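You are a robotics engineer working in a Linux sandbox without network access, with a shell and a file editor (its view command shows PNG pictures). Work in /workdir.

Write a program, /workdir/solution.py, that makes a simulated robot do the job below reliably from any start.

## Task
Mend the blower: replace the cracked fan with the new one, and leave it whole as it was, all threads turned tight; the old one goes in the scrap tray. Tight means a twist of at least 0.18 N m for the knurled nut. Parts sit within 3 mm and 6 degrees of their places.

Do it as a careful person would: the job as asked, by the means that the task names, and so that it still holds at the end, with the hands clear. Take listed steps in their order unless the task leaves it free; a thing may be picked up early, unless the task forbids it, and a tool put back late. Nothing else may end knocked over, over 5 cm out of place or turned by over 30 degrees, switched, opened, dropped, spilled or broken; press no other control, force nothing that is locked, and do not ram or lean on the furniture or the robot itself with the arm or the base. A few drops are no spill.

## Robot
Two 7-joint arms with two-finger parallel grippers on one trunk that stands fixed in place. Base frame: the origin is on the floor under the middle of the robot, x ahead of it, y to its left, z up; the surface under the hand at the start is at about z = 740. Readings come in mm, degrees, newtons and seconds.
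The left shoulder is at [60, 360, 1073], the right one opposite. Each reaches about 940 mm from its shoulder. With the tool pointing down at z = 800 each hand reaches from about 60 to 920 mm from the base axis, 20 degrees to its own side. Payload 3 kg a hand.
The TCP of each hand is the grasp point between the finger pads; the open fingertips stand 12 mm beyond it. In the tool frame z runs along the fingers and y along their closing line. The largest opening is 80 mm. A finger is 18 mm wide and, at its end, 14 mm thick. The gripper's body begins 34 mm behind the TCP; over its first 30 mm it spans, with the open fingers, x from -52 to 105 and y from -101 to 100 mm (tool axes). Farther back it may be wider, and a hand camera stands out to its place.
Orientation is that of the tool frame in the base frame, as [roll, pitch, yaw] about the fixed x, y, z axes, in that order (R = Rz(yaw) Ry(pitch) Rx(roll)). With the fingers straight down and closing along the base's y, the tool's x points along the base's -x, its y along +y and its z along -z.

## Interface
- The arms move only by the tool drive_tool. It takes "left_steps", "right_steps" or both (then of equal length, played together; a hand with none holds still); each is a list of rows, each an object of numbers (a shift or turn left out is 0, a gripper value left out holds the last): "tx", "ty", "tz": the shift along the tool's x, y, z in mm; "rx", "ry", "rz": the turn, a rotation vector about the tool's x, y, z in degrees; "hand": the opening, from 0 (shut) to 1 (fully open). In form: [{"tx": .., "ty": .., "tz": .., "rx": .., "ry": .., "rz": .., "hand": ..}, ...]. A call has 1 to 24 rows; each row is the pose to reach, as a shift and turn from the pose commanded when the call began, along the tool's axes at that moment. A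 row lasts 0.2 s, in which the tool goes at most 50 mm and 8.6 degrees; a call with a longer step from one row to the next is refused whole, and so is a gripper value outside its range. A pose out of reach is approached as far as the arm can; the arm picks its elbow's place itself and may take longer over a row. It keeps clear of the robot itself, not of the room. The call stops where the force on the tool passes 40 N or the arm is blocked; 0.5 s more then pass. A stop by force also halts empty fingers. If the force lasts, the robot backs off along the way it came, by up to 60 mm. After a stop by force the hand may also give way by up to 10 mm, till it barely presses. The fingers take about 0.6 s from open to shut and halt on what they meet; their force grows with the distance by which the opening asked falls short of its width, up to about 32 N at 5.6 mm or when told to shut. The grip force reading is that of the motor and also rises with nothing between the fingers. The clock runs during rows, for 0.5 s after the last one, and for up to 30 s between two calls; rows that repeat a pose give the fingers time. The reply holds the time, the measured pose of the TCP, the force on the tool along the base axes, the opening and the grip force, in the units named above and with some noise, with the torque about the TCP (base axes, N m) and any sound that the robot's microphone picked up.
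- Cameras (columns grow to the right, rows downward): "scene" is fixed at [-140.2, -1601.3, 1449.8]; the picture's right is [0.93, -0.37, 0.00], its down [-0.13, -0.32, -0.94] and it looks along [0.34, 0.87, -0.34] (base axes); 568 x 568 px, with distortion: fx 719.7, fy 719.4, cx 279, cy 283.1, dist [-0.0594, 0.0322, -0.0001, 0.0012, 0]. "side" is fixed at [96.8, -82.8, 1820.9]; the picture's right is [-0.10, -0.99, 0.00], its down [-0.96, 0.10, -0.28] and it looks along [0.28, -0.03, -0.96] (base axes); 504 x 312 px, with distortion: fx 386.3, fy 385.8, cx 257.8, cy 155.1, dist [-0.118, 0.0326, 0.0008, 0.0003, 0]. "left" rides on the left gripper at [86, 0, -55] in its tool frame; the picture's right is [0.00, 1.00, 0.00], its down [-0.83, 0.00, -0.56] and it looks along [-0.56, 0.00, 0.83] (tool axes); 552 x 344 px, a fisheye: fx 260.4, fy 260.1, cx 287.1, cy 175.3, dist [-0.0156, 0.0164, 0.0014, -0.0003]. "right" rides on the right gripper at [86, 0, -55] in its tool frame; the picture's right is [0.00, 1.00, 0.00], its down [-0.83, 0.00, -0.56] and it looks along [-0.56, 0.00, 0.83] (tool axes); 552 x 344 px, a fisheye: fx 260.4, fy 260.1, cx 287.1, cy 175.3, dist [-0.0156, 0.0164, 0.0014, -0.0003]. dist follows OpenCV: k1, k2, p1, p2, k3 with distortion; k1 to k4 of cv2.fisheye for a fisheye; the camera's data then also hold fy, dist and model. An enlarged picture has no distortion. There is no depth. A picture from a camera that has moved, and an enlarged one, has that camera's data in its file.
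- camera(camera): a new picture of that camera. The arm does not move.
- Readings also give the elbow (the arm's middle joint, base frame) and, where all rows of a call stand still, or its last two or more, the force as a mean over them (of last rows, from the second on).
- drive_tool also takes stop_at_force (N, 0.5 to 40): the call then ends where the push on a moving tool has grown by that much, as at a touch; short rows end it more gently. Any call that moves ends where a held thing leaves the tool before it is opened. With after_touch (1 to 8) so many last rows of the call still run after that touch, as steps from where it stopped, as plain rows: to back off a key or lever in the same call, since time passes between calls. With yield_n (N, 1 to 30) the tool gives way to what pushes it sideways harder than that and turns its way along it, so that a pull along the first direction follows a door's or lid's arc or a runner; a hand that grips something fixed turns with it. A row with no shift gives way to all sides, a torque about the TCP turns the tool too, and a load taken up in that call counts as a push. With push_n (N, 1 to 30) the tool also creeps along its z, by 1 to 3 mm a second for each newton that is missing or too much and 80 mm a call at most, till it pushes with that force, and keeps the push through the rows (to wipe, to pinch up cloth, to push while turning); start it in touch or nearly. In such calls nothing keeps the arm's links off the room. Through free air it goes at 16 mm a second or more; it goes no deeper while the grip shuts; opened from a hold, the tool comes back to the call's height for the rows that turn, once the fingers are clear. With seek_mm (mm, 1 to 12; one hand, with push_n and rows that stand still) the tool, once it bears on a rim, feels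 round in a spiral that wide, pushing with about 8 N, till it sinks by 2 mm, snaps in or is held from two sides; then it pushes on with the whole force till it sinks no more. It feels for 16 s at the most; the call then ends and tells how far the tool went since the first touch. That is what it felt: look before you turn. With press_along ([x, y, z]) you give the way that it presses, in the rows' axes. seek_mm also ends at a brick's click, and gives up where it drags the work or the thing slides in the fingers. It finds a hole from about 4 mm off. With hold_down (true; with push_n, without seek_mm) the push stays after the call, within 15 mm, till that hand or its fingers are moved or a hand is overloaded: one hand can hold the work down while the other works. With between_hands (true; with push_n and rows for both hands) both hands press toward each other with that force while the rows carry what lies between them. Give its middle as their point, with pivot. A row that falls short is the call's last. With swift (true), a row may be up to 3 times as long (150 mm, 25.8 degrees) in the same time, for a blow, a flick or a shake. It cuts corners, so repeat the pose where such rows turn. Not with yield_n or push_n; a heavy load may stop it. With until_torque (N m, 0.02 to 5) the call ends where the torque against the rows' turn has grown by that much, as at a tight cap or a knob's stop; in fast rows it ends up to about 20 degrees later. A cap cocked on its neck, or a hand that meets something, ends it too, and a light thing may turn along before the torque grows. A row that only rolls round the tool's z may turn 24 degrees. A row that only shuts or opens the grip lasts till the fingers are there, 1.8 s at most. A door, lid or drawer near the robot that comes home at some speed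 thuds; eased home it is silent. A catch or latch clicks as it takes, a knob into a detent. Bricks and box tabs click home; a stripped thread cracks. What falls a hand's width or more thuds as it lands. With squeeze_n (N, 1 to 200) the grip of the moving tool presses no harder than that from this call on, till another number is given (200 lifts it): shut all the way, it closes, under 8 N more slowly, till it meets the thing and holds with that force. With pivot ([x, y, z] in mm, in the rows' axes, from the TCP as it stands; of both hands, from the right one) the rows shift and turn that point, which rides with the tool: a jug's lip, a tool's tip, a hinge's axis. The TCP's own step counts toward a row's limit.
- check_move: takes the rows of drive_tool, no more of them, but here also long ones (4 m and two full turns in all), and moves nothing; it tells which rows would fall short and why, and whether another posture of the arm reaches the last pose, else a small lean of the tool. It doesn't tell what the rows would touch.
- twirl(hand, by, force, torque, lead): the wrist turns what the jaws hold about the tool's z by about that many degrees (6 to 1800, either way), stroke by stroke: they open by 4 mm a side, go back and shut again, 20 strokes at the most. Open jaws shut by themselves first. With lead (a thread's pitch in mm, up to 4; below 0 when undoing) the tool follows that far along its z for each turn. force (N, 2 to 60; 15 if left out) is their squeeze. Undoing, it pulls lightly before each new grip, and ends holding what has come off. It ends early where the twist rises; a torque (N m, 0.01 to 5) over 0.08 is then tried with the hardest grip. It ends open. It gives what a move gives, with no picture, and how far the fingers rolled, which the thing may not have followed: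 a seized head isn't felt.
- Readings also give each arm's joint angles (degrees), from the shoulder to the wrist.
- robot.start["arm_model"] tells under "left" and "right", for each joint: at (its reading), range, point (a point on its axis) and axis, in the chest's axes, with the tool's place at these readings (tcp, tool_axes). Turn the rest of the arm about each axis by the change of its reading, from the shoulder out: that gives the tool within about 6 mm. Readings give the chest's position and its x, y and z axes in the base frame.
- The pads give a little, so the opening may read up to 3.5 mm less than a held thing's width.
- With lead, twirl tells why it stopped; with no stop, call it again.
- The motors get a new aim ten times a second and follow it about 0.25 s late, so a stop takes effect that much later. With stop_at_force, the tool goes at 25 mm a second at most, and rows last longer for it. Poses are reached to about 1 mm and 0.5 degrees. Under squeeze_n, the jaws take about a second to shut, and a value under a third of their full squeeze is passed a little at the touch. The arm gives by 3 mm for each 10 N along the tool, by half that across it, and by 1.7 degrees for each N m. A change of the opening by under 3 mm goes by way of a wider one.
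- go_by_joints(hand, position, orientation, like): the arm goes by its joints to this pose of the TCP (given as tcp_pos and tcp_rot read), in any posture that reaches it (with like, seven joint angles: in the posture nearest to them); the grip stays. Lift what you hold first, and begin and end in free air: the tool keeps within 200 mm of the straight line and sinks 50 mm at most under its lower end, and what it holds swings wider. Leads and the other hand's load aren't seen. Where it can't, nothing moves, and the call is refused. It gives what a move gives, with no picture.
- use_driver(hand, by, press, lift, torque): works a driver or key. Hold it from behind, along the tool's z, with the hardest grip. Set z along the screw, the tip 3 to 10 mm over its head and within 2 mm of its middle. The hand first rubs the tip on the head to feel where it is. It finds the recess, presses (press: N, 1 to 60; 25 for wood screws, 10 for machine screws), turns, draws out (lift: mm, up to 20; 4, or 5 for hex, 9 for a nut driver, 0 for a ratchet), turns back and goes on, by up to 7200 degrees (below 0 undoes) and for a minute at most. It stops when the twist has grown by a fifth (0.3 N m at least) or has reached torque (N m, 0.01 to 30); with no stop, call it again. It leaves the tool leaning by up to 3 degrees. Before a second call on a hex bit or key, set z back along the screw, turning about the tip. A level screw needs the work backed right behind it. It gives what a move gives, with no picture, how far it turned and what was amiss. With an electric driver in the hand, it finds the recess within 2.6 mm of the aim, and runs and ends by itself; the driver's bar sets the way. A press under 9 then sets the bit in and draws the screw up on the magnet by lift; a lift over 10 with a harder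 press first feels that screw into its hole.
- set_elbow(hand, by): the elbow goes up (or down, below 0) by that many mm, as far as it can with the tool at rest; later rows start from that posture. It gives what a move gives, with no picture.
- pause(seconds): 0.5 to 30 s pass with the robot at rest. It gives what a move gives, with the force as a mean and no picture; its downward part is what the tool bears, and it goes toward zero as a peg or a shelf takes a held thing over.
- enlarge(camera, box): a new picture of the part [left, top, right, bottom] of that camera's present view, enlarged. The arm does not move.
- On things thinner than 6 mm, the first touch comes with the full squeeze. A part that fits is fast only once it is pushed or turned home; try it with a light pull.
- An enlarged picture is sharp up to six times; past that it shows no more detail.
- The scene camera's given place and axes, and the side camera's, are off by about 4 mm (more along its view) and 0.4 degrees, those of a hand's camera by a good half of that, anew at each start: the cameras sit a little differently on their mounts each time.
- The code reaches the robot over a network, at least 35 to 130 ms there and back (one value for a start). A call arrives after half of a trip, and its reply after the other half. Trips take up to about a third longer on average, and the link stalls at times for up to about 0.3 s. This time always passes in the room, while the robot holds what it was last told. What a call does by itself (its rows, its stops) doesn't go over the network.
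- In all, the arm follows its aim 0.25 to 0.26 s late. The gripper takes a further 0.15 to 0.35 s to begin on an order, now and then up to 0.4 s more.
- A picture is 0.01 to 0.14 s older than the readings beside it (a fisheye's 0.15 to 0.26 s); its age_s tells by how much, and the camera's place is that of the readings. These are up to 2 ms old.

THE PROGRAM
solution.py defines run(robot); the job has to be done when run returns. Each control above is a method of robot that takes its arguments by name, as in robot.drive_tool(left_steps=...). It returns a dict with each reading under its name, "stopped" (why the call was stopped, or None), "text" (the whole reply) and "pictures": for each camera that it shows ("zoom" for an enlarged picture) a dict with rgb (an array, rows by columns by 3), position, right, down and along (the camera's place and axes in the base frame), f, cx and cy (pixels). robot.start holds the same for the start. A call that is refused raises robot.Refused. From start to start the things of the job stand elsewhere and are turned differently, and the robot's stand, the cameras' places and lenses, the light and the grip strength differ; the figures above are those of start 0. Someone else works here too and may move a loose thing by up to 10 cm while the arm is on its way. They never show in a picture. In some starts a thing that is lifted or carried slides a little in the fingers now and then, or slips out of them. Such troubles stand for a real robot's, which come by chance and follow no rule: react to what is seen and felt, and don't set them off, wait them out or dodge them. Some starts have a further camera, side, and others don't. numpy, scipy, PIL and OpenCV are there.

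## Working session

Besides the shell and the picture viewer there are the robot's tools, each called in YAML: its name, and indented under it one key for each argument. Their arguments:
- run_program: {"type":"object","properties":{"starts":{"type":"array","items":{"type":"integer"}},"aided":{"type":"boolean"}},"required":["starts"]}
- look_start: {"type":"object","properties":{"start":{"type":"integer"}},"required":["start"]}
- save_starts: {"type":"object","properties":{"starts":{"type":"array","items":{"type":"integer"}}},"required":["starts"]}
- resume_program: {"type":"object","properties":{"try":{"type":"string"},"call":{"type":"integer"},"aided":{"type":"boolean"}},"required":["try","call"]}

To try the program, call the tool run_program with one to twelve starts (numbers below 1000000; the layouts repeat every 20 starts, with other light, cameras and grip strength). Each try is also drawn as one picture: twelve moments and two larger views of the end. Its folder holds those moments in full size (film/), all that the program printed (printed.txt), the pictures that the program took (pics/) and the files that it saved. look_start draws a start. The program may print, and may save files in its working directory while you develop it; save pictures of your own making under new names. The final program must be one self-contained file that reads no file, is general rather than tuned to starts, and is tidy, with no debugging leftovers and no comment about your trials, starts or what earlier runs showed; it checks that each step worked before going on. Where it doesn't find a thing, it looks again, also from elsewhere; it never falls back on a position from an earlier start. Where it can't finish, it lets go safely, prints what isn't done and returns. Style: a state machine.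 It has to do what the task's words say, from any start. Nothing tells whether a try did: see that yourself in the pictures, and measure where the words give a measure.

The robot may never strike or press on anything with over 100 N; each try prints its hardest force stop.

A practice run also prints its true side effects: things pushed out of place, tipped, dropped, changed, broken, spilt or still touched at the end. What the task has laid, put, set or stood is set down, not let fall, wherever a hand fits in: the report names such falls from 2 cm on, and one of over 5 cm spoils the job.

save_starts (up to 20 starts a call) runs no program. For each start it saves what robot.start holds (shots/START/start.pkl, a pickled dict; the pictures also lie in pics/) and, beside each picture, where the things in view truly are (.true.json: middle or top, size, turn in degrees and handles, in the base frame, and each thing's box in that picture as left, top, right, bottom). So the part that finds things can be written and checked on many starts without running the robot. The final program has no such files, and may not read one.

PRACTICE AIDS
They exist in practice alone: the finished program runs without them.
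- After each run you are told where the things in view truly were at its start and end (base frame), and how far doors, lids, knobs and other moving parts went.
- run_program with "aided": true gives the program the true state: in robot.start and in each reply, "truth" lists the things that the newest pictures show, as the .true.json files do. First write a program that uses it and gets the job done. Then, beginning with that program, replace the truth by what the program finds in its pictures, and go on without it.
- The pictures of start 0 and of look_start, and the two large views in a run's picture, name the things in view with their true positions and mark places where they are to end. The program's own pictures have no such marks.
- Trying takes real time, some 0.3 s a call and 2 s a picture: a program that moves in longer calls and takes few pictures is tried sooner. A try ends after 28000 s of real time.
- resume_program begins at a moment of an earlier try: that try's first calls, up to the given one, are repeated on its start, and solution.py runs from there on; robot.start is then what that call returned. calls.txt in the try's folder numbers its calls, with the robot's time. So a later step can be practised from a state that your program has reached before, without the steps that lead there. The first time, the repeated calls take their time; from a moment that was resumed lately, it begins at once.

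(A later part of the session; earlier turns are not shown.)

```bash
cd /workdir; awk '/INJECT/{f=1} f' runs/040_start181/log.txt | head -24 | cut -c1-210; echo; for s in 181 187 190; do echo == $s;  grep -A6 "^STATE start_nut" runs/040_start$s/log.txt | grep -v "^--" | sed -E 's/^STATE (\w+) (\S+) .*knurled nut (\[[^]]*\] \S+ [0-9]+).*/\1 \2 \3/' | sed -E 's/ J \[[^]]*\]//; s/stopped in row ([0-9]+).*/STOP \1/' | grep -v "FIND\|MEAS" | cut -c1-170; done
```

```text
INJECT flip
STATE turn_nut_over 166.1 | fan housing [445.  60. 852.] -60.0 0; fan [505. 411. 776.] 29.0 0; knurled nut [445.  61. 878.] -142.0 0; fan guard [732. 345. 769.] -61.0 0; cracked fan [445.  60. 832.] -60.0 0 | m
   168.3 r drive n8  [443.5, 59.4, 1066.3] [-179.9, 0.1, 179.9] F [0.0, -0.5, -1.0] T -0.01 w 28.1 44.0 J [25, 4, 23, 114, -2, 62, 49] 
   172.5 r drive n18  [431.2, -147.8, 1063.8] [179.9, -0.1, -90.3] F [0.0, 0.0, -0.3] T -0.02 w 28.1 43.9 J [21, -20, 8, 141, 3, 59, -62] 
   175.7 l drive n13  [429.9, 149.8, 1065.9] [-180.0, 0.0, 180.0] F [0.5, -0.5, 0.0] T 0.01 w 46.3 0.0 J [-1, -24, 28, 141, 13, 61, 19] 
   180.1 r drive n19  [430.5, -148.7, 1064.3] [-94.6, 89.6, -4.9] F [0.5, 0.2, -0.9] T 0.01 w 28.1 44.4 J [43, -13, -41, 154, 87, 81, -144] 
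   184.5 l drive n19  [430.1, 149.5, 1065.5] [-90.0, 0.1, 180.0] F [-0.3, 0.2, 0.4] T 0.0 w 46.3 0.0 J [12, -10, -11, 154, 90, 88, -54] 
   189.3 r drive n21 {'stop_at_force': 10.0} [430.0, -48.9, 1064.3] [-112.9, 89.6, -23.2] F [-1.2, 0.0, -0.7] T 0.01 w 28.1 43.9 J [50, -9, -32, 151, 103, 75, -146] 
   194.7 l drive n24 {'stop_at_force': 8.0} [430.1, 31.0, 1064.7] [-90.1, 0.1, 180.0] F [0.3, 0.6, 0.0] T -0.02 w 46.3 0.0 J [21, -6, 0, 150, 107, 78, -55] 
   196.2 l drive n5 {'stop_at_force': 8.0} [429.6, 6.8, 1064.0] [-90.2, 0.1, -180.0] F [0.7, 0.0, -0.2] T 0.0 w 46.3 0.1 J [23, -5, 2, 148, 110, 76, -56] 
   198.6 l drive n9 {'stop_at_force': 8.0} [431.4, -33.2, 1063.6] [-90.2, 0.1, -179.9] F [-0.3, -0.3, -0.1] T -0.01 w 46.3 0.0 J [26, -2, 4, 144, 115, 72, -56] 
   199.4 l drive n1 {'stop_at_force': 8.0} [430.1, -33.7, 1064.8] [-90.1, 0.1, -179.9] F [-0.9, 0.2, -0.2] T 0.02 w 46.3 0.0 J [26, -2, 4, 144, 115, 72, -56] 
   200.6 l drive n1  [430.2, -33.7, 1064.3] [-90.2, 0.1, 180.0] F [-0.1, 0.9, 0.2] T -0.03 w 29.0 44.1 J [26, -2, 4, 144, 115, 72, -56] 
   201.8 r drive n1  [430.3, -49.0, 1064.3] [-108.9, 89.6, -19.2] F [-0.3, -0.1, 0.4] T 0.0 w 47.0 0.0 J [50, -9, -32, 151, 103, 75, -146] 
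   206.6 r drive n21 {'stop_at_force': 15.0} [431.4, -149.6, 1064.6] [-105.5, 89.6, -15.8] F [0.6, -0.5, -0.1] T -0.01 w 47.0 0.1 J [43, -13, -41, 154, 87, 81, -144] 
   210.8 r drive n18  [431.1, -150.3, 1064.4] [-179.5, 0.1, -89.5] F [0.4, -0.5, 0.4] T -0.05 w 47.0 0.0 J [21, -21, 8, 142, 3, 58, -64] 
   216.2 l drive n24 {'stop_at_force': 15.0} [429.5, 85.3, 1065.3] [-90.2, 0.1, 180.0] F [0.3, -0.1, 0.6] T 0.02 w 29.0 44.1 J [17, -9, -4, 153, 99, 82, -54] 
   219.4 l drive n13 {'stop_at_force': 15.0} [429.2, 150.2, 1064.7] [-90.2, 0.1, -179.9] F [-0.4, 0.2, -0.1] T -0.01 w 29.0 44.2 J [11, -10, -10, 154, 90, 88, -54] 
   223.6 l drive n18  [429.6, 150.4, 1065.2] [-180.0, 0.2, 179.8] F [0.7, 0.5, 0.3] T 0.01 w 29.0 43.6 J [-1, -24, 29, 141, 13, 60, 19] 
   225.1 r drive n4  [430.8, -148.8, 1065.0] [179.9, 0.3, -180.0] F [0.6, -0.3, 0.1] T 0.01 w 47.0 0.0 J [8, -22, 20, 141, 9, 59, 23] 
   228.3 r drive n13  [431.1, -501.1, 1064.6] [179.9, -0.2, -179.8] F [-0.1, 0.3, -0.1] T -0.02 w 80.1 0.2 J [-10, -26, -11, 146, -5, 60, -17] 
STATE park_nut 228.3 | fan housing [445.  60. 852.] -60.0 0; fan [505. 411. 776.] 29.0 0; knurled nut [ 430.  150. 1065.] 52.0 179; fan guard [732. 345. 769.] -61.0 0; cracked fan [445.  60. 832.] -60.0 0 | mou
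   231.2 l drive n11  [383.5, 299.4, 877.4] [-179.8, -0.2, 180.0] F [0.0, 0.1, 0.0] T 0.02 w 29.0 44.4 J [-6, -14, 20, 169, 12, 25, 2] 
   233.2 l drive n7  [386.9, 300.1, 774.2] [179.9, 0.1, -180.0] F [0.4, -0.1, 0.4] T 0.01 w 29.0 43.6 J [-2, 13, 5, 164, -28, 3, 31] 

== 181
start_nut 355.8 [444.  61. 861.] 114.0 180
   357.8 l drive n7 {'stop_at_force': 4.0} [443.1, 59.3, 848.6] [179.9, -0.1, -118.1] F [0.5, -0.7, -0.6] T -0.02 w 29.4 44.4 
>>> Could not start the nut on its thread: the thread does not catch, so the nut may be upside down.
recover 357.8 [444.  61. 848.] 114.0 180
   359.8 l drive n7 {'stop_at_force': 4.0} [442.8, 59.3, 854.5] [179.9, -0.1, -118.1] F [-0.1, -0.7, 0.0] T 0.02 w 29.4 44.1 
   361.5 l drive n5 {'stop_at_force': 10.0} [442.7, 59.5, 877.2] [179.9, -0.1, -118.1] F [0.2, 0.4, -0.9] T -0.03 w 29.4 44.0 
   363.2 l drive n5  [443.4, 59.7, 877.9] [180.0, -0.2, -179.5] F [-0.8, 0.5, -0.8] T -0.02 w 29.4 43.8 
start_nut 483.1 [443.  60. 860.] -63.0 0
   484.8 r drive n7 {'stop_at_force': 4.0} [443.0, 58.9, 852.5] [-179.9, 0.3, 57.5] F [-0.3, 0.1, -0.5] T -0.03 w 29.2 43.1 STOP 6
   488.8 r drive n13 {'push_n': 4.0, 'until_torque': 0.15} [443.6, 56.9, 851.2] [-179.7, 0.2, 127.8] F [1.8, -4.1, 4.4] T -0.02 w 29.2 43.9 
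   490.0 r drive n7 {'stop_at_force': 4.0} [443.5, 56.9, 851.2] [-179.7, 0.2, 127.6] F [0.6, -3.1, 1.3] T 0.01 w 29.2 44.2 STOP 3
   490.8 r drive n1  [443.5, 56.9, 851.2] [-179.7, 0.2, 127.6] F [1.0, -2.1, 0.6] T -0.02 w 29.2 43.7 
run_nut_down 490.8 [443.  58. 852.] 8.0 0
   492.3 r drive n1  [442.8, 58.0, 851.6] [-179.7, 0.2, 128.1] F [1.3, 0.0, 0.0] T 0.01 w 40.9 0.0 
== 187
start_nut 451.5 [ 520. -189.  862.] 104.0 180
   453.5 l drive n7 {'stop_at_force': 4.0} [519.4, -189.9, 848.9] [180.0, -0.1, -130.1] F [0.0, 0.8, -0.1] T -0.01 w 29.2 39.7 
>>> Could not start the nut on its thread: the thread does not catch, so the nut may be upside down.
recover 453.5 [ 520. -189.  849.] 104.0 180
   455.5 l drive n7 {'stop_at_force': 4.0} [519.6, -190.0, 854.9] [180.0, -0.1, -130.1] F [-0.6, 0.0, -0.5] T 0.0 w 29.2 40.2 
   457.3 l drive n5 {'stop_at_force': 10.0} [519.9, -189.8, 876.5] [180.0, -0.1, -130.1] F [0.1, 0.1, -1.0] T -0.01 w 29.2 40.0 
   458.8 l drive n4  [519.1, -190.1, 877.4] [-179.7, -0.3, -179.8] F [0.1, 0.5, -0.5] T 0.01 w 29.2 40.1 
start_nut 620.0 [ 519. -189.  861.] -24.0 180
   621.6 r drive n7 {'stop_at_force': 4.0} [518.2, -189.3, 852.5] [179.9, -0.1, 30.5] F [0.5, -0.5, -1.0] T 0.02 w 29.3 39.5 STOP 5
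   625.7 r drive n13 {'push_n': 4.0, 'until_torque': 0.15} [518.3, -189.6, 844.2] [179.9, 0.1, 100.2] F [2.1, -1.5, 4.6] T 0.01 w 29.3 40.0 
   627.2 r drive n7 {'stop_at_force': 4.0} [518.0, -189.8, 844.2] [-180.0, 0.1, 100.2] F [0.1, -0.6, 1.7] T -0.02 w 29.3 40.0 STOP 4
   628.1 r drive n1  [517.9, -189.8, 844.3] [179.9, 0.2, 100.2] F [2.5, -3.2, -2.8] T 0.0 w 29.3 40.4 
run_nut_down 628.1 [ 518. -189.  848.] 46.0 180
   629.6 r drive n1  [517.0, -188.7, 844.2] [179.9, 0.2, 100.2] F [0.5, 0.2, -0.6] T 0.0 w 41.4 0.1 
start_nut 859.9 [ 519. -189.  861.] -77.0 180
   862.0 r drive n7 {'stop_at_force': 4.0} [518.7, -188.9, 850.0] [-179.6, -0.2, 30.5] F [0.3, 0.0, -0.9] T -0.01 w 28.1 39.9 
>>> Could not start the nut on its thread: the thread does not catch, so the nut may be upside down.
recover 862.0 [ 519. -189.  847.] -77.0 180
   864.0 r drive n7 {'stop_at_force': 4.0} [518.6, -188.9, 856.3] [-179.6, -0.2, 30.5] F [0.6, 0.0, -0.5] T 0.01 w 28.1 40.3 
   865.8 r drive n5 {'stop_at_force': 10.0} [518.9, -188.4, 878.2] [-179.6, -0.2, 30.5] F [0.4, 0.1, -0.8] T 0.02 w 28.1 40.8 
   869.5 r drive n15  [518.9, -188.9, 877.4] [179.7, 0.0, -180.0] F [-0.5, -0.1, -1.1] T -0.02 w 28.1 40.4 
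start_nut 982.8 [ 521. -190.  862.] -111.0 2
   984.5 l drive n7 {'stop_at_force': 4.0} [523.0, -190.3, 852.6] [-179.9, 0.2, -130.3] F [0.5, 0.0, 0.4] T 0.02 w 29.6 39.4 STOP 5
   988.6 l drive n13 {'push_n': 4.0, 'until_torque': 0.15} [522.3, -190.7, 852.0] [-179.8, -0.3, -60.2] F [-0.9, -1.3, 5.4] T 0.02 w 29.6 39.9 
   990.6 l drive n7 {'stop_at_force': 4.0} [522.6, -189.7, 855.5] [-179.6, -0.1, -59.9] F [-0.4, -0.7, -0.2] T 0.02 w 29.6 39.9 
   994.0 l drive n13  [522.2, -189.8, 856.0] [-179.7, 0.2, -130.1] F [0.5, 0.4, 0.0] T 0.0 w 29.6 40.2 
   995.6 l drive n7 {'stop_at_force': 4.0} [523.0, -190.2, 852.5] [-179.7, 0.2, -130.2] F [-1.6, -0.2, 1.1] T 0.03 w 29.6 39.7 STOP 5
   999.9 l drive n13 {'push_n': 4.0, 'until_torque': 0.15} [522.2, -190.6, 852.3] [180.0, 0.2, -60.3] F [-0.9, -0.6, 4.7] T 0.01 w 29.6 40.3 
start_nut 1133.5 [ 518. -188.  861.] 101.0 180
   1135.2 r drive n7 {'stop_at_force': 4.0} [518.5, -188.4, 854.6] [-180.0, -0.6, 30.5] F [0.3, -1.2, -0.6] T 0.0 w 28.1 40.1 STOP 5
   1139.3 r drive n13 {'push_n': 4.0, 'until_torque': 0.15} [518.7, -188.0, 845.7] [179.8, 0.1, 100.4] F [1.0, -2.4, 3.3] T 0.0 w 28.1 39.9 
   1141.3 r drive n7 {'stop_at_force': 4.0} [518.6, -188.3, 851.1] [179.8, 0.0, 100.9] F [0.5, -1.2, 0.0] T 0.03 w 28.1 39.8 
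   1144.7 r drive n13  [518.5, -187.8, 850.0] [179.8, -0.2, 30.4] F [0.1, -0.7, -0.1] T -0.02 w 28.1 39.8 
   1146.2 r drive n7 {'stop_at_force': 4.0} [518.5, -188.1, 845.6] [179.8, -0.4, 30.2] F [0.1, 0.2, -0.2] T -0.04 w 28.1 39.7 STOP 5
   1150.3 r drive n13 {'push_n': 4.0, 'until_torque': 0.15} [518.9, -188.1, 845.4] [179.8, 0.1, 100.3] F [0.3, -2.0, 3.3] T 0.02 w 28.1 40.6 
start_nut 1289.3 [ 520. -190.  861.] 68.0 1
   1291.0 l drive n7 {'stop_at_force': 4.0} [519.8, -188.7, 852.4] [179.8, 0.5, -130.1] F [0.3, -0.2, -0.2] T 0.01 w 29.5 40.5 STOP 5
   1295.1 l drive n13 {'push_n': 4.0, 'until_torque': 0.15} [519.4, -188.6, 851.3] [-179.8, 0.3, -60.3] F [-3.7, 2.3, 2.8] T -0.02 w 29.5 39.6 
   1296.7 l drive n7 {'stop_at_force': 4.0} [519.5, -188.5, 851.3] [-179.8, 0.3, -60.3] F [-3.6, 0.6, 1.4] T 0.01 w 29.5 40.6 STOP 5
   1297.5 l drive n1  [519.5, -188.6, 851.3] [-179.8, 0.3, -60.3] F [-4.0, 0.2, 0.5] T -0.03 w 29.5 39.2 
run_nut_down 1297.5 [ 520. -189.  852.] 138.0 0
   1298.7 l drive n1  [520.6, -188.6, 851.4] [-179.9, 0.1, -60.0] F [-0.7, 0.5, 0.6] T -0.02 w 41.5 0.0 
== 190
start_nut 368.8 [ 411. -123.  861.] 94.0 180
   370.9 l drive n7 {'stop_at_force': 4.0} [410.4, -124.0, 849.3] [179.9, 0.1, -134.2] F [-0.5, -2.5, 0.1] T 0.03 w 28.9 31.6 
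>>> Could not start the nut on its thread: the thread does not catch, so the nut may be upside down.
recover 370.9 [ 411. -123.  848.] 94.0 180
   372.9 l drive n7 {'stop_at_force': 4.0} [410.3, -124.1, 855.4] [179.8, 0.1, -134.1] F [-0.4, -1.0, 0.6] T 0.01 w 28.9 32.0 
   374.7 l drive n5 {'stop_at_force': 10.0} [409.8, -124.7, 877.5] [179.8, 0.1, -134.1] F [-0.2, -0.7, -1.1] T 0.01 w 28.9 32.2 
   376.2 l drive n4  [410.3, -124.3, 877.3] [179.7, -0.2, -179.9] F [-1.0, -0.6, -0.7] T -0.01 w 28.9 31.5 
start_nut 517.8 [ 412. -124.  861.] -28.0 0
   519.3 r drive n7 {'stop_at_force': 4.0} [412.0, -124.8, 854.9] [-179.8, -0.1, 43.9] F [-0.6, 0.1, -0.9] T 0.03 w 28.2 31.8 STOP 4
   523.4 r drive n13 {'push_n': 4.0, 'until_torque': 0.15} [412.3, -126.3, 851.1] [179.9, 0.1, 113.8] F [-0.9, -2.9, 4.2] T 0.04 w 28.2 31.8 
   525.6 r drive n7 {'stop_at_force': 4.0} [412.0, -126.0, 851.2] [179.9, 0.1, 114.0] F [-0.8, -0.4, 0.0] T 0.02 w 28.2 32.2 STOP 7
   526.4 r drive n1  [412.0, -125.9, 851.2] [179.9, 0.1, 114.0] F [-0.6, -3.0, 0.5] T 0.05 w 28.2 32.0 
run_nut_down 526.4 [ 411. -125.  853.] 42.0 0
   528.0 r drive n1  [412.4, -125.0, 851.8] [179.7, -0.3, 114.0] F [0.1, 0.5, 0.2] T 0.03 w 41.8 0.1 
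```

```bash
cd /workdir; ls; ls src dev runs | head -100; wc -l src/*; cat build.sh
```

```text
__pycache__
build.sh
dev
pics
runs
shots
solution.py
src
start0
dev:
allcol.py
ask1.py
ask2.py
ba.py
base1.py
cast.py
cast2.py
col.py
drift.py
drops1.py
drops_view.py
e1.py
e10.py
e11.py
e12.py
e2.py
e3.py
e4.py
e5.py
e6.py
e7.py
e8.py
e9.py
flip.py
gv.py
hooks.py
inject.py
lib.py
lib2.py
mont.py
mos.py
nl.sh
nut1.py
nut2.py
nutloop.py
plan1.py
probe.py
prof.py
show.sh
slips.py
sp.py
sup.py
sup1.py
sup2.py
sup3.py
t1.py
t2.py
t3.py
t4.py
t5.py
t7.py
vis.py

runs:
002_start0
003_start0
004_start0
005_start0
006_start0
007_start0
008_start0
009_start0
010_start0
011_start0
012_start21
012_start22
012_start23
012_start24
012_start25
012_start26
012_start27
012_start28
012_start29
012_start30
012_start34
012_start35
013_start41
013_start42
013_start43
013_start46
014_start41
014_start42
014_start43
014_start44
014_start45
014_start46
014_start47
014_start48
014_start49
014_start50
014_start51
014_start52
015_start53
015_start54
015_start55
015_start56
015_start57
015_start58
015_start59
   90 src/a_head.py
  312 src/b_vision.py
  290 src/c_arm.py
  709 src/d_job.py
 1401 total
#!/bin/bash
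# build.sh [extra files...]  -> solution.py
cd /workdir; cat src/a_head.py src/b_vision.py src/c_arm.py src/d_job.py "$@" > solution.py; python3 -m py_compile solution.py && wc -l solution.py
```

```bash
cd /workdir; cat src/a_head.py; cat src/c_arm.py
```

```text
"""Mend the blower: exchange its cracked fan for the new one.

The left hand takes the guard and the new fan, the right hand the nut and the
cracked fan. Everything is found with the hand cameras. Lengths are in mm,
angles in degrees, places in the base frame.
"""
import math
from collections import Counter, namedtuple
from functools import partial

import cv2
import numpy as np
from scipy import ndimage, optimize, signal
from scipy.spatial.transform import Rotation

UP = np.array([0.0, 0.0, 1.0])
BENCH_Z = 740.0
BASE_Z = BENCH_Z + 6.0
BASE_SIDE = 200.0
RIM_Z = BENCH_Z + 112.0
TRAY_FLOOR_Z = BENCH_Z + 4.0
TRAY_RIM_Z = BENCH_Z + 30.0
TRAY_SIDE = 220.0
SPOKES = 12

# A round part is placed by the middle of its top face.
#   circles: its edges as (radius, height over the top), the plainest first
#   seat:    height of its top on the blower
#   grip:    height of the TCP over its top when it is held
#   width:   diameter where it is held
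Shape = namedtuple('Shape', 'name circles radius height seat grip width')

HOUSING = Shape('housing', ((91.6, 0), (87.8, 0)), 100.0, 112.0, RIM_Z, None, None)
GUARD = Shape('guard', (*((radius, -16.6) for radius in (96.5, 87.15, 73.25, 70.75, 56.25, 53.75, 39.25, 36.75)),
                        (18.9, 0)), 97.0, 29.0, RIM_Z + 20.0, -1.2, 42.0)
NUT = Shape('nut', ((14.4, 0), (5.25, 0), (4.25, -1.0)), 15.0, 14.0, RIM_Z - 6.0, 0.7, 29.0)
NEW_FAN = Shape('new fan', ((20.5, 0), (5.5, 0), (4.2, -1.3)), 82.0, 36.0, RIM_Z - 20.0, 0.0, 41.0)
OLD_FAN = NEW_FAN._replace(name='cracked fan')

Pose = namedtuple('Pose', 'top axis support')


class Trouble(Exception):
    """A step has not worked."""


def turned(axis, angle):
    return Rotation.from_euler(axis, angle, degrees=True).as_matrix()


def heading(angle):
    """The level direction at this angle from the base's x."""
    return turned('z', angle)[:, 0]


def wrapped(angle, period=360.0):
    return (angle + period / 2) % period - period / 2


def at_height(point, z):
    return np.array([point[0], point[1], z], float)


def apart(a, b):
    """Level distance between two points."""
    return math.hypot(a[0] - b[0], a[1] - b[1])


def angle_between(a, b):
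    return math.degrees(math.acos(min(1.0, float(np.dot(a, b)))))


def likeliest(poses):
    return max(poses, key=lambda pose: pose.support)


def frame_about(axis):
    """The least turn that takes the vertical to this axis."""
    hinge = np.cross(UP, axis)
    return Rotation.from_rotvec(hinge / np.sinc(math.acos(min(1.0, axis[2])) / math.pi)).as_matrix()


def axes_about(axis, step, rings):
    """Directions a step apart, on so many rings about an axis."""
    axes = []
    for tilt in range(0, step * rings + 1, step):
        count = max(1, round(360 * math.sin(math.radians(tilt)) / step))
        axes += [frame_about(axis) @ turned('yz', (tilt, 360 * k / count)) @ UP for k in range(count)]
    return axes


# ---------------------------------------------------------------- arms

class Part:
    """A part, the arm that handles it, its top and axis as last seen, and its turn (while held, against the hand)."""

    def __init__(self, shape, arm):
        self.shape, self.arm, self.top, self.axis, self.turn = shape, arm, None, UP, 0.0

    def place(self, top, axis=UP):
        self.top, self.axis = np.array(top, float), axis

    @property
    def tilt(self):
        return angle_between(self.axis, UP)

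    @property
    def depth(self):
        """How far it reaches under its top, at the most."""
        return self.shape.height + self.shape.radius * math.sin(math.radians(self.tilt))

    @property
    def lies_flat(self):
        """On the bench or in the tray."""
        return self.tilt < 4 and self.top[2] < TRAY_FLOOR_Z + self.shape.height + 5


class Link:
    """The robot and its newest readings."""

    def __init__(self, robot):
        self.robot, self.readings = robot, robot.start

    def act(self, control, **arguments):
        try:
            self.readings = getattr(self.robot, control)(**arguments)
        except self.robot.Refused as refusal:
            raise Trouble(f'{control} was refused: {refusal}') from refusal
        return self.readings


def tool_axes(yaw, pitch):
    """The tool pointing down, turned by yaw and leaning about its closing line by pitch."""
    return turned('z', yaw) @ np.diag([-1.0, 1.0, -1.0]) @ turned('y', pitch)


class Arm:
    """One arm with its gripper and camera. Yaw counts on past a half turn, as the wrist does."""

    REACH = (305.0, 740.0)

    def __init__(self, link, side):
        self.link, self.side = link, side
        self.sign = 1 if side == 'left' else -1
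        self.shoulder = np.array([60.0, 360.0 * self.sign, 1073.0])
        self.mount, self.calibrated = np.zeros(6), False
        self.full_view = None
        self.held, self.hold = None, np.zeros(3)

    def reading(self, name):
        return self.link.readings[f'{self.side}_{name}']

    @property
    def tcp(self):
        return np.array(self.reading('tcp_pos'), float)

    @property
    def axes(self):
        return turned('xyz', self.reading('tcp_rot'))

    @property
    def opening(self):
        return self.reading('gripper_width')

    @property
    def pitch(self):
        return math.degrees(math.atan2(self.axes[2, 0], -self.axes[2, 2]))

    @property
    def yaw(self):
        roughly = self.bearing(self.tcp) + self.sign * self.reading('joint angles')[6]
        return roughly + wrapped(math.degrees(math.atan2(-self.axes[0, 1], self.axes[1, 1])) - roughly)

    @property
    def held_top(self):
        return self.tcp + self.axes @ self.hold

    def within_reach(self, place):
        """The place itself, or the nearest one at its height that the hand gets to with ease."""
        way = (place - self.shoulder) * (1, 1, 0)
        length = np.linalg.norm(way)
        return place + way * (np.clip(length, *self.REACH) / length - 1)

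    def bearing(self, place):
        return math.degrees(math.atan2(place[1] - self.shoulder[1], place[0] - self.shoulder[0]))

    def yaw_range(self, place):
        """The yaws that the wrist takes with ease at a place."""
        middle = self.bearing(place) - 45.0 * self.sign
        return middle - 145.0, middle + 145.0

    def drive(self, rows, **options):
        """Play rows; tells whether they ran to their end."""
        start = self.tcp
        reply = self.link.act('drive_tool', **{f'{self.side}_steps': rows}, **options)
        if self.held and self.opening < self.held.shape.width - 12:
            part = self.forget_hold()
            part.place(self.tcp + (start - self.tcp) * 80 / max(apart(start, self.tcp), 160))
            raise Trouble(f'the {part.shape.name} has left the fingers')
        return not reply['stopped']

    def follow(self, poses, opening=None, **options):
        """Pass through (place, axes) poses, a row each."""
        place, axes = self.tcp, self.axes
        for first in range(0, len(poses), 24):
            rows = []
            for target, target_axes in poses[first:first + 24]:
                shift = axes.T @ (target - place)
                turn = Rotation.from_matrix(axes.T @ target_axes).as_rotvec(degrees=True)
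                rows.append(dict(zip(('tx', 'ty', 'tz', 'rx', 'ry', 'rz'), map(float, (*shift, *turn)))))
            if opening is not None:
                rows[0]['hand'] = opening / 80.0
            if not self.drive(rows, **options):
                return False
            place, axes = target, target_axes
        return True

    def raise_elbow(self):
        """Bring the elbow back over the arm if it has wandered aside, where it costs the hand its reach."""
        aside = (self.reading('elbow') - self.shoulder) @ heading(self.bearing(self.tcp) + 90)
        if abs(aside) > 70:
            self.link.act('set_elbow', hand=self.side, by=150.0)

    def move(self, to, yaw=None, pitch=0.0, pace=30.0, opening=None):
        """Go straight to a pose through free air, starting and ending softly."""
        if np.linalg.norm(to - self.tcp) > 40:
            self.raise_elbow()
        start, first_yaw, first_pitch = self.tcp, self.yaw, self.pitch
        yaw = first_yaw if yaw is None else yaw
        count = math.ceil(max(np.linalg.norm(to - start) / pace,
                              math.hypot(yaw - first_yaw, pitch - first_pitch) / 5.5, 0.1))
        shares = [t * t * (3 - 2 * t) for t in np.arange(1, count + 1) / count]
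        poses = [(start + share * (to - start), tool_axes(first_yaw + share * (yaw - first_yaw),
                                                          first_pitch + share * (pitch - first_pitch)))
                 for share in shares]
        if not self.follow(poses + poses[-1:] * (1 < count < 24), opening):
            raise Trouble(f"the {self.side} hand was stopped: {self.link.readings['stopped']}")
        if np.linalg.norm(self.tcp - to) > 12 or abs(self.yaw - yaw) > 6:
            raise Trouble(f'the {self.side} hand fell short of its aim')

    def settle(self, to, yaw=None, pitch=0.0, within=0.7):
        """Move, then correct what is left over."""
        yaw = self.yaw if yaw is None else yaw
        for _ in range(5):
            if np.linalg.norm(self.tcp - to) < within and math.hypot(self.yaw - yaw, self.pitch - pitch) < 1.0:
                break
            self.move(to, yaw, pitch, pace=15.0)

    def feel(self, shift, force, pace=2.5):
        """Shift slowly; tells whether that force was met on the way."""
        count = math.ceil(np.linalg.norm(shift) / pace + 1e-6)
        poses = [(self.tcp + shift * k / count, self.axes) for k in range(1, count + 1)]
        return not self.follow(poses, stop_at_force=force)

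    def roll(self, yaw, rise=0.0, pace=23.0, **options):
        """Turn about the tool's own axis; tells whether it went all the way."""
        by = self.yaw - yaw
        count = min(24, max(1, math.ceil(abs(by) / pace)))
        return self.drive([{'rz': by * k / count, 'tz': -rise * k / count} for k in range(1, count + 1)], **options)

    def swing(self, yaw, pace):
        """Make the most of a long turn on the spot, where the wrist alone can."""
        yaw = float(np.clip(yaw, *self.yaw_range(self.tcp)))
        if abs(yaw - self.yaw) > 40 and abs(self.pitch) < 2:
            self.roll(yaw, pace=pace)

    def bank(self, angle):
        """Turn on the spot about the base's x, till the tool leans by this angle toward the other arm."""
        by = -self.sign * angle - math.degrees(math.atan2(self.axes[1, 2], -self.axes[2, 2]))
        count = math.ceil(abs(by) / 5 + 1e-6)
        if not self.follow([(self.tcp, turned('x', by * k / count) @ self.axes) for k in range(1, count + 1)]):
            raise Trouble(f"the {self.side} hand was stopped: {self.link.readings['stopped']}")

    def grip(self, part):
        self.drive([{'hand': 0.0}])
        if abs(self.opening - part.shape.width) > 3.5:
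            width = self.opening
            self.release(part.shape.width + 18)
            raise Trouble(f'the fingers shut to {width:.0f} mm, which is not the {part.shape.name}')
        self.held, self.hold = part, np.array([0.0, 0.0, part.shape.grip])
        part.turn -= self.yaw

    def forget_hold(self):
        part, self.held = self.held, None
        part.turn += self.yaw
        return part

    def release(self, opening):
        if self.held:
            self.forget_hold()
        self.drive([{'hand': opening / 80.0}])

    def look(self):
        picture = self.link.robot.camera(camera=self.side)['pictures'][self.side]
        self.full_view = View(picture, self.tcp, self.axes, self.opening, self.mount)
        return self.full_view

    def look_closely(self, middle, radius):
        """An enlarged view of a level disc."""
        known = self.full_view
        angles = np.linspace(0, 2 * math.pi, 24)
        outline = middle + radius * np.stack([np.cos(angles), np.sin(angles), 0 * angles], 1)
        pixels = known.project(known.tcp + (outline - self.tcp) @ self.axes @ known.tool.T)
        centre, half = (pixels.min(0) + pixels.max(0)) / 2, max(np.ptp(pixels, axis=0).max() / 2, 45)
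        size = np.array(known.image.shape[1::-1])
        low, high = np.clip(centre - half, 0, size - 40), np.clip(centre + half, 40, size)
        picture = self.link.robot.enlarge(camera=self.side, box=[int(v) for v in (*low, *high)])['pictures']['zoom']
        return View(picture, self.tcp, self.axes, self.opening, self.mount)


# ---------------------------------------------------------------- bench

class BenchMap:
    """Free bench and tall things on it, from views taken high above."""

    CELL = 5.0

    def __init__(self, views, blower, fan, tray, tray_turn):
        x, y = np.meshgrid(np.arange(100, 1050, self.CELL), np.arange(-850, 850, self.CELL), indexing='ij')
        self.points = np.stack([x, y, np.full_like(x, BENCH_Z)], -1)
        tints = [view.tints(self.points) for view in views]
        green = ndimage.binary_opening(np.any([tint['green'] for tint in tints], 0), iterations=2)
        patches, _ = ndimage.label(green)
        free = patches == 1 + np.argmax(np.bincount(patches.ravel())[1:])
        free |= ndimage.binary_closing(free)
        bench = cv2.fillConvexPoly(np.zeros(free.shape, np.uint8), cv2.convexHull(np.argwhere(free)[:, ::-1]), 1) > 0
        tall = bench & ~free & ~ndimage.binary_dilation(np.any([tint['red'] for tint in tints], 0), iterations=2)
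        tall &= (self.distance(blower) > 150) & (self.distance(fan) > 100)
        self.from_tray_wall = np.abs(outside_square(x - tray[0], y - tray[1], TRAY_SIDE, tray_turn))
        self.room = self.CELL * ndimage.distance_transform_edt(free)
        self.headroom = self.CELL * ndimage.distance_transform_edt(~ndimage.binary_opening(tall, iterations=4))

    def distance(self, place):
        return np.linalg.norm(self.points[..., :2] - place[:2], axis=-1)

    def read(self, field, places):
        cells = np.rint((places[..., :2] - self.points[0, 0, :2]) / self.CELL).astype(int)
        return field[tuple(np.moveaxis(np.clip(cells, 0, np.array(field.shape) - 1), -1, 0))]

    def way_width(self, start, end):
        """How near a straight way comes to anything tall but the blower."""
        return self.read(self.headroom, np.linspace(start, end, 25)).min(0)

    def best_stance(self, arm, place, blower, axis=UP, pitches=(0,)):
        """The yaw and pitch at which a hand at this place is clear of things, and lies best along an axis."""
        corners = np.array([(x, y, -34.0) for x in np.linspace(-55, 130, 9) for y in np.linspace(-101, 101, 9)])

        def clearance(stance):
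            body = place + corners @ tool_axes(*stance).T
            beside, over = np.linalg.norm((body - blower)[:, :2], axis=1) - HOUSING.radius, body[:, 2] - RIM_Z
            return min(self.read(self.headroom, body).min(), np.maximum(beside, 8 * over).min(),
                       8 * (body[:, 2].min() - TRAY_FLOOR_Z - NEW_FAN.height), 25.0)

        def merit(stance):
            axes = tool_axes(*stance)
            finger_room = self.read(self.from_tray_wall, place + np.outer((-38, -22, 22, 38), axes[:, 1])).min()
            return (10 * clearance(stance) + 25 * min(finger_room, 14) * (place[2] < TRAY_RIM_Z - 5)
                    - np.abs(axis @ axes) @ (250, 500, 0) - 0.2 * abs(stance[0]))

        low, high = arm.yaw_range(place)
        best = max(((yaw, pitch) for yaw in range(-270, 271, 15) if low <= yaw <= high for pitch in pitches), key=merit)
        if clearance(best) < -8:
            raise Trouble('there is no room for the hand')
        return best

    def free_spot(self, arm, radius, blower, avoid):
        """A place near the blower where this arm can lay down a thing, and pick it up again."""
        from_blower, from_shoulder = self.distance(blower), self.distance(arm.shoulder)
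        margins = [3 * (self.room - radius - 40), self.headroom - 170, 2 * (from_blower - 250),
                   self.way_width(np.broadcast_to(blower, self.points.shape), self.points) - 150,
                   5 * (arm.REACH[1] - from_shoulder), 10 * (from_shoulder - arm.REACH[0] - 25),
                   2 * (self.points[..., 0] - 280),
                   arm.sign * (self.points[..., 1] - blower[1]) - 60]
        margins += [self.distance(middle) - radius - keep for middle, keep in avoid]
        merit = 8 * sum(np.minimum(margin, 0) for margin in margins) - from_blower
        index = np.unravel_index(np.argmax(merit), merit.shape)
        if self.room[index] < radius + 5:
            raise Trouble('there is no free place on the bench')
        return self.points[index]
```

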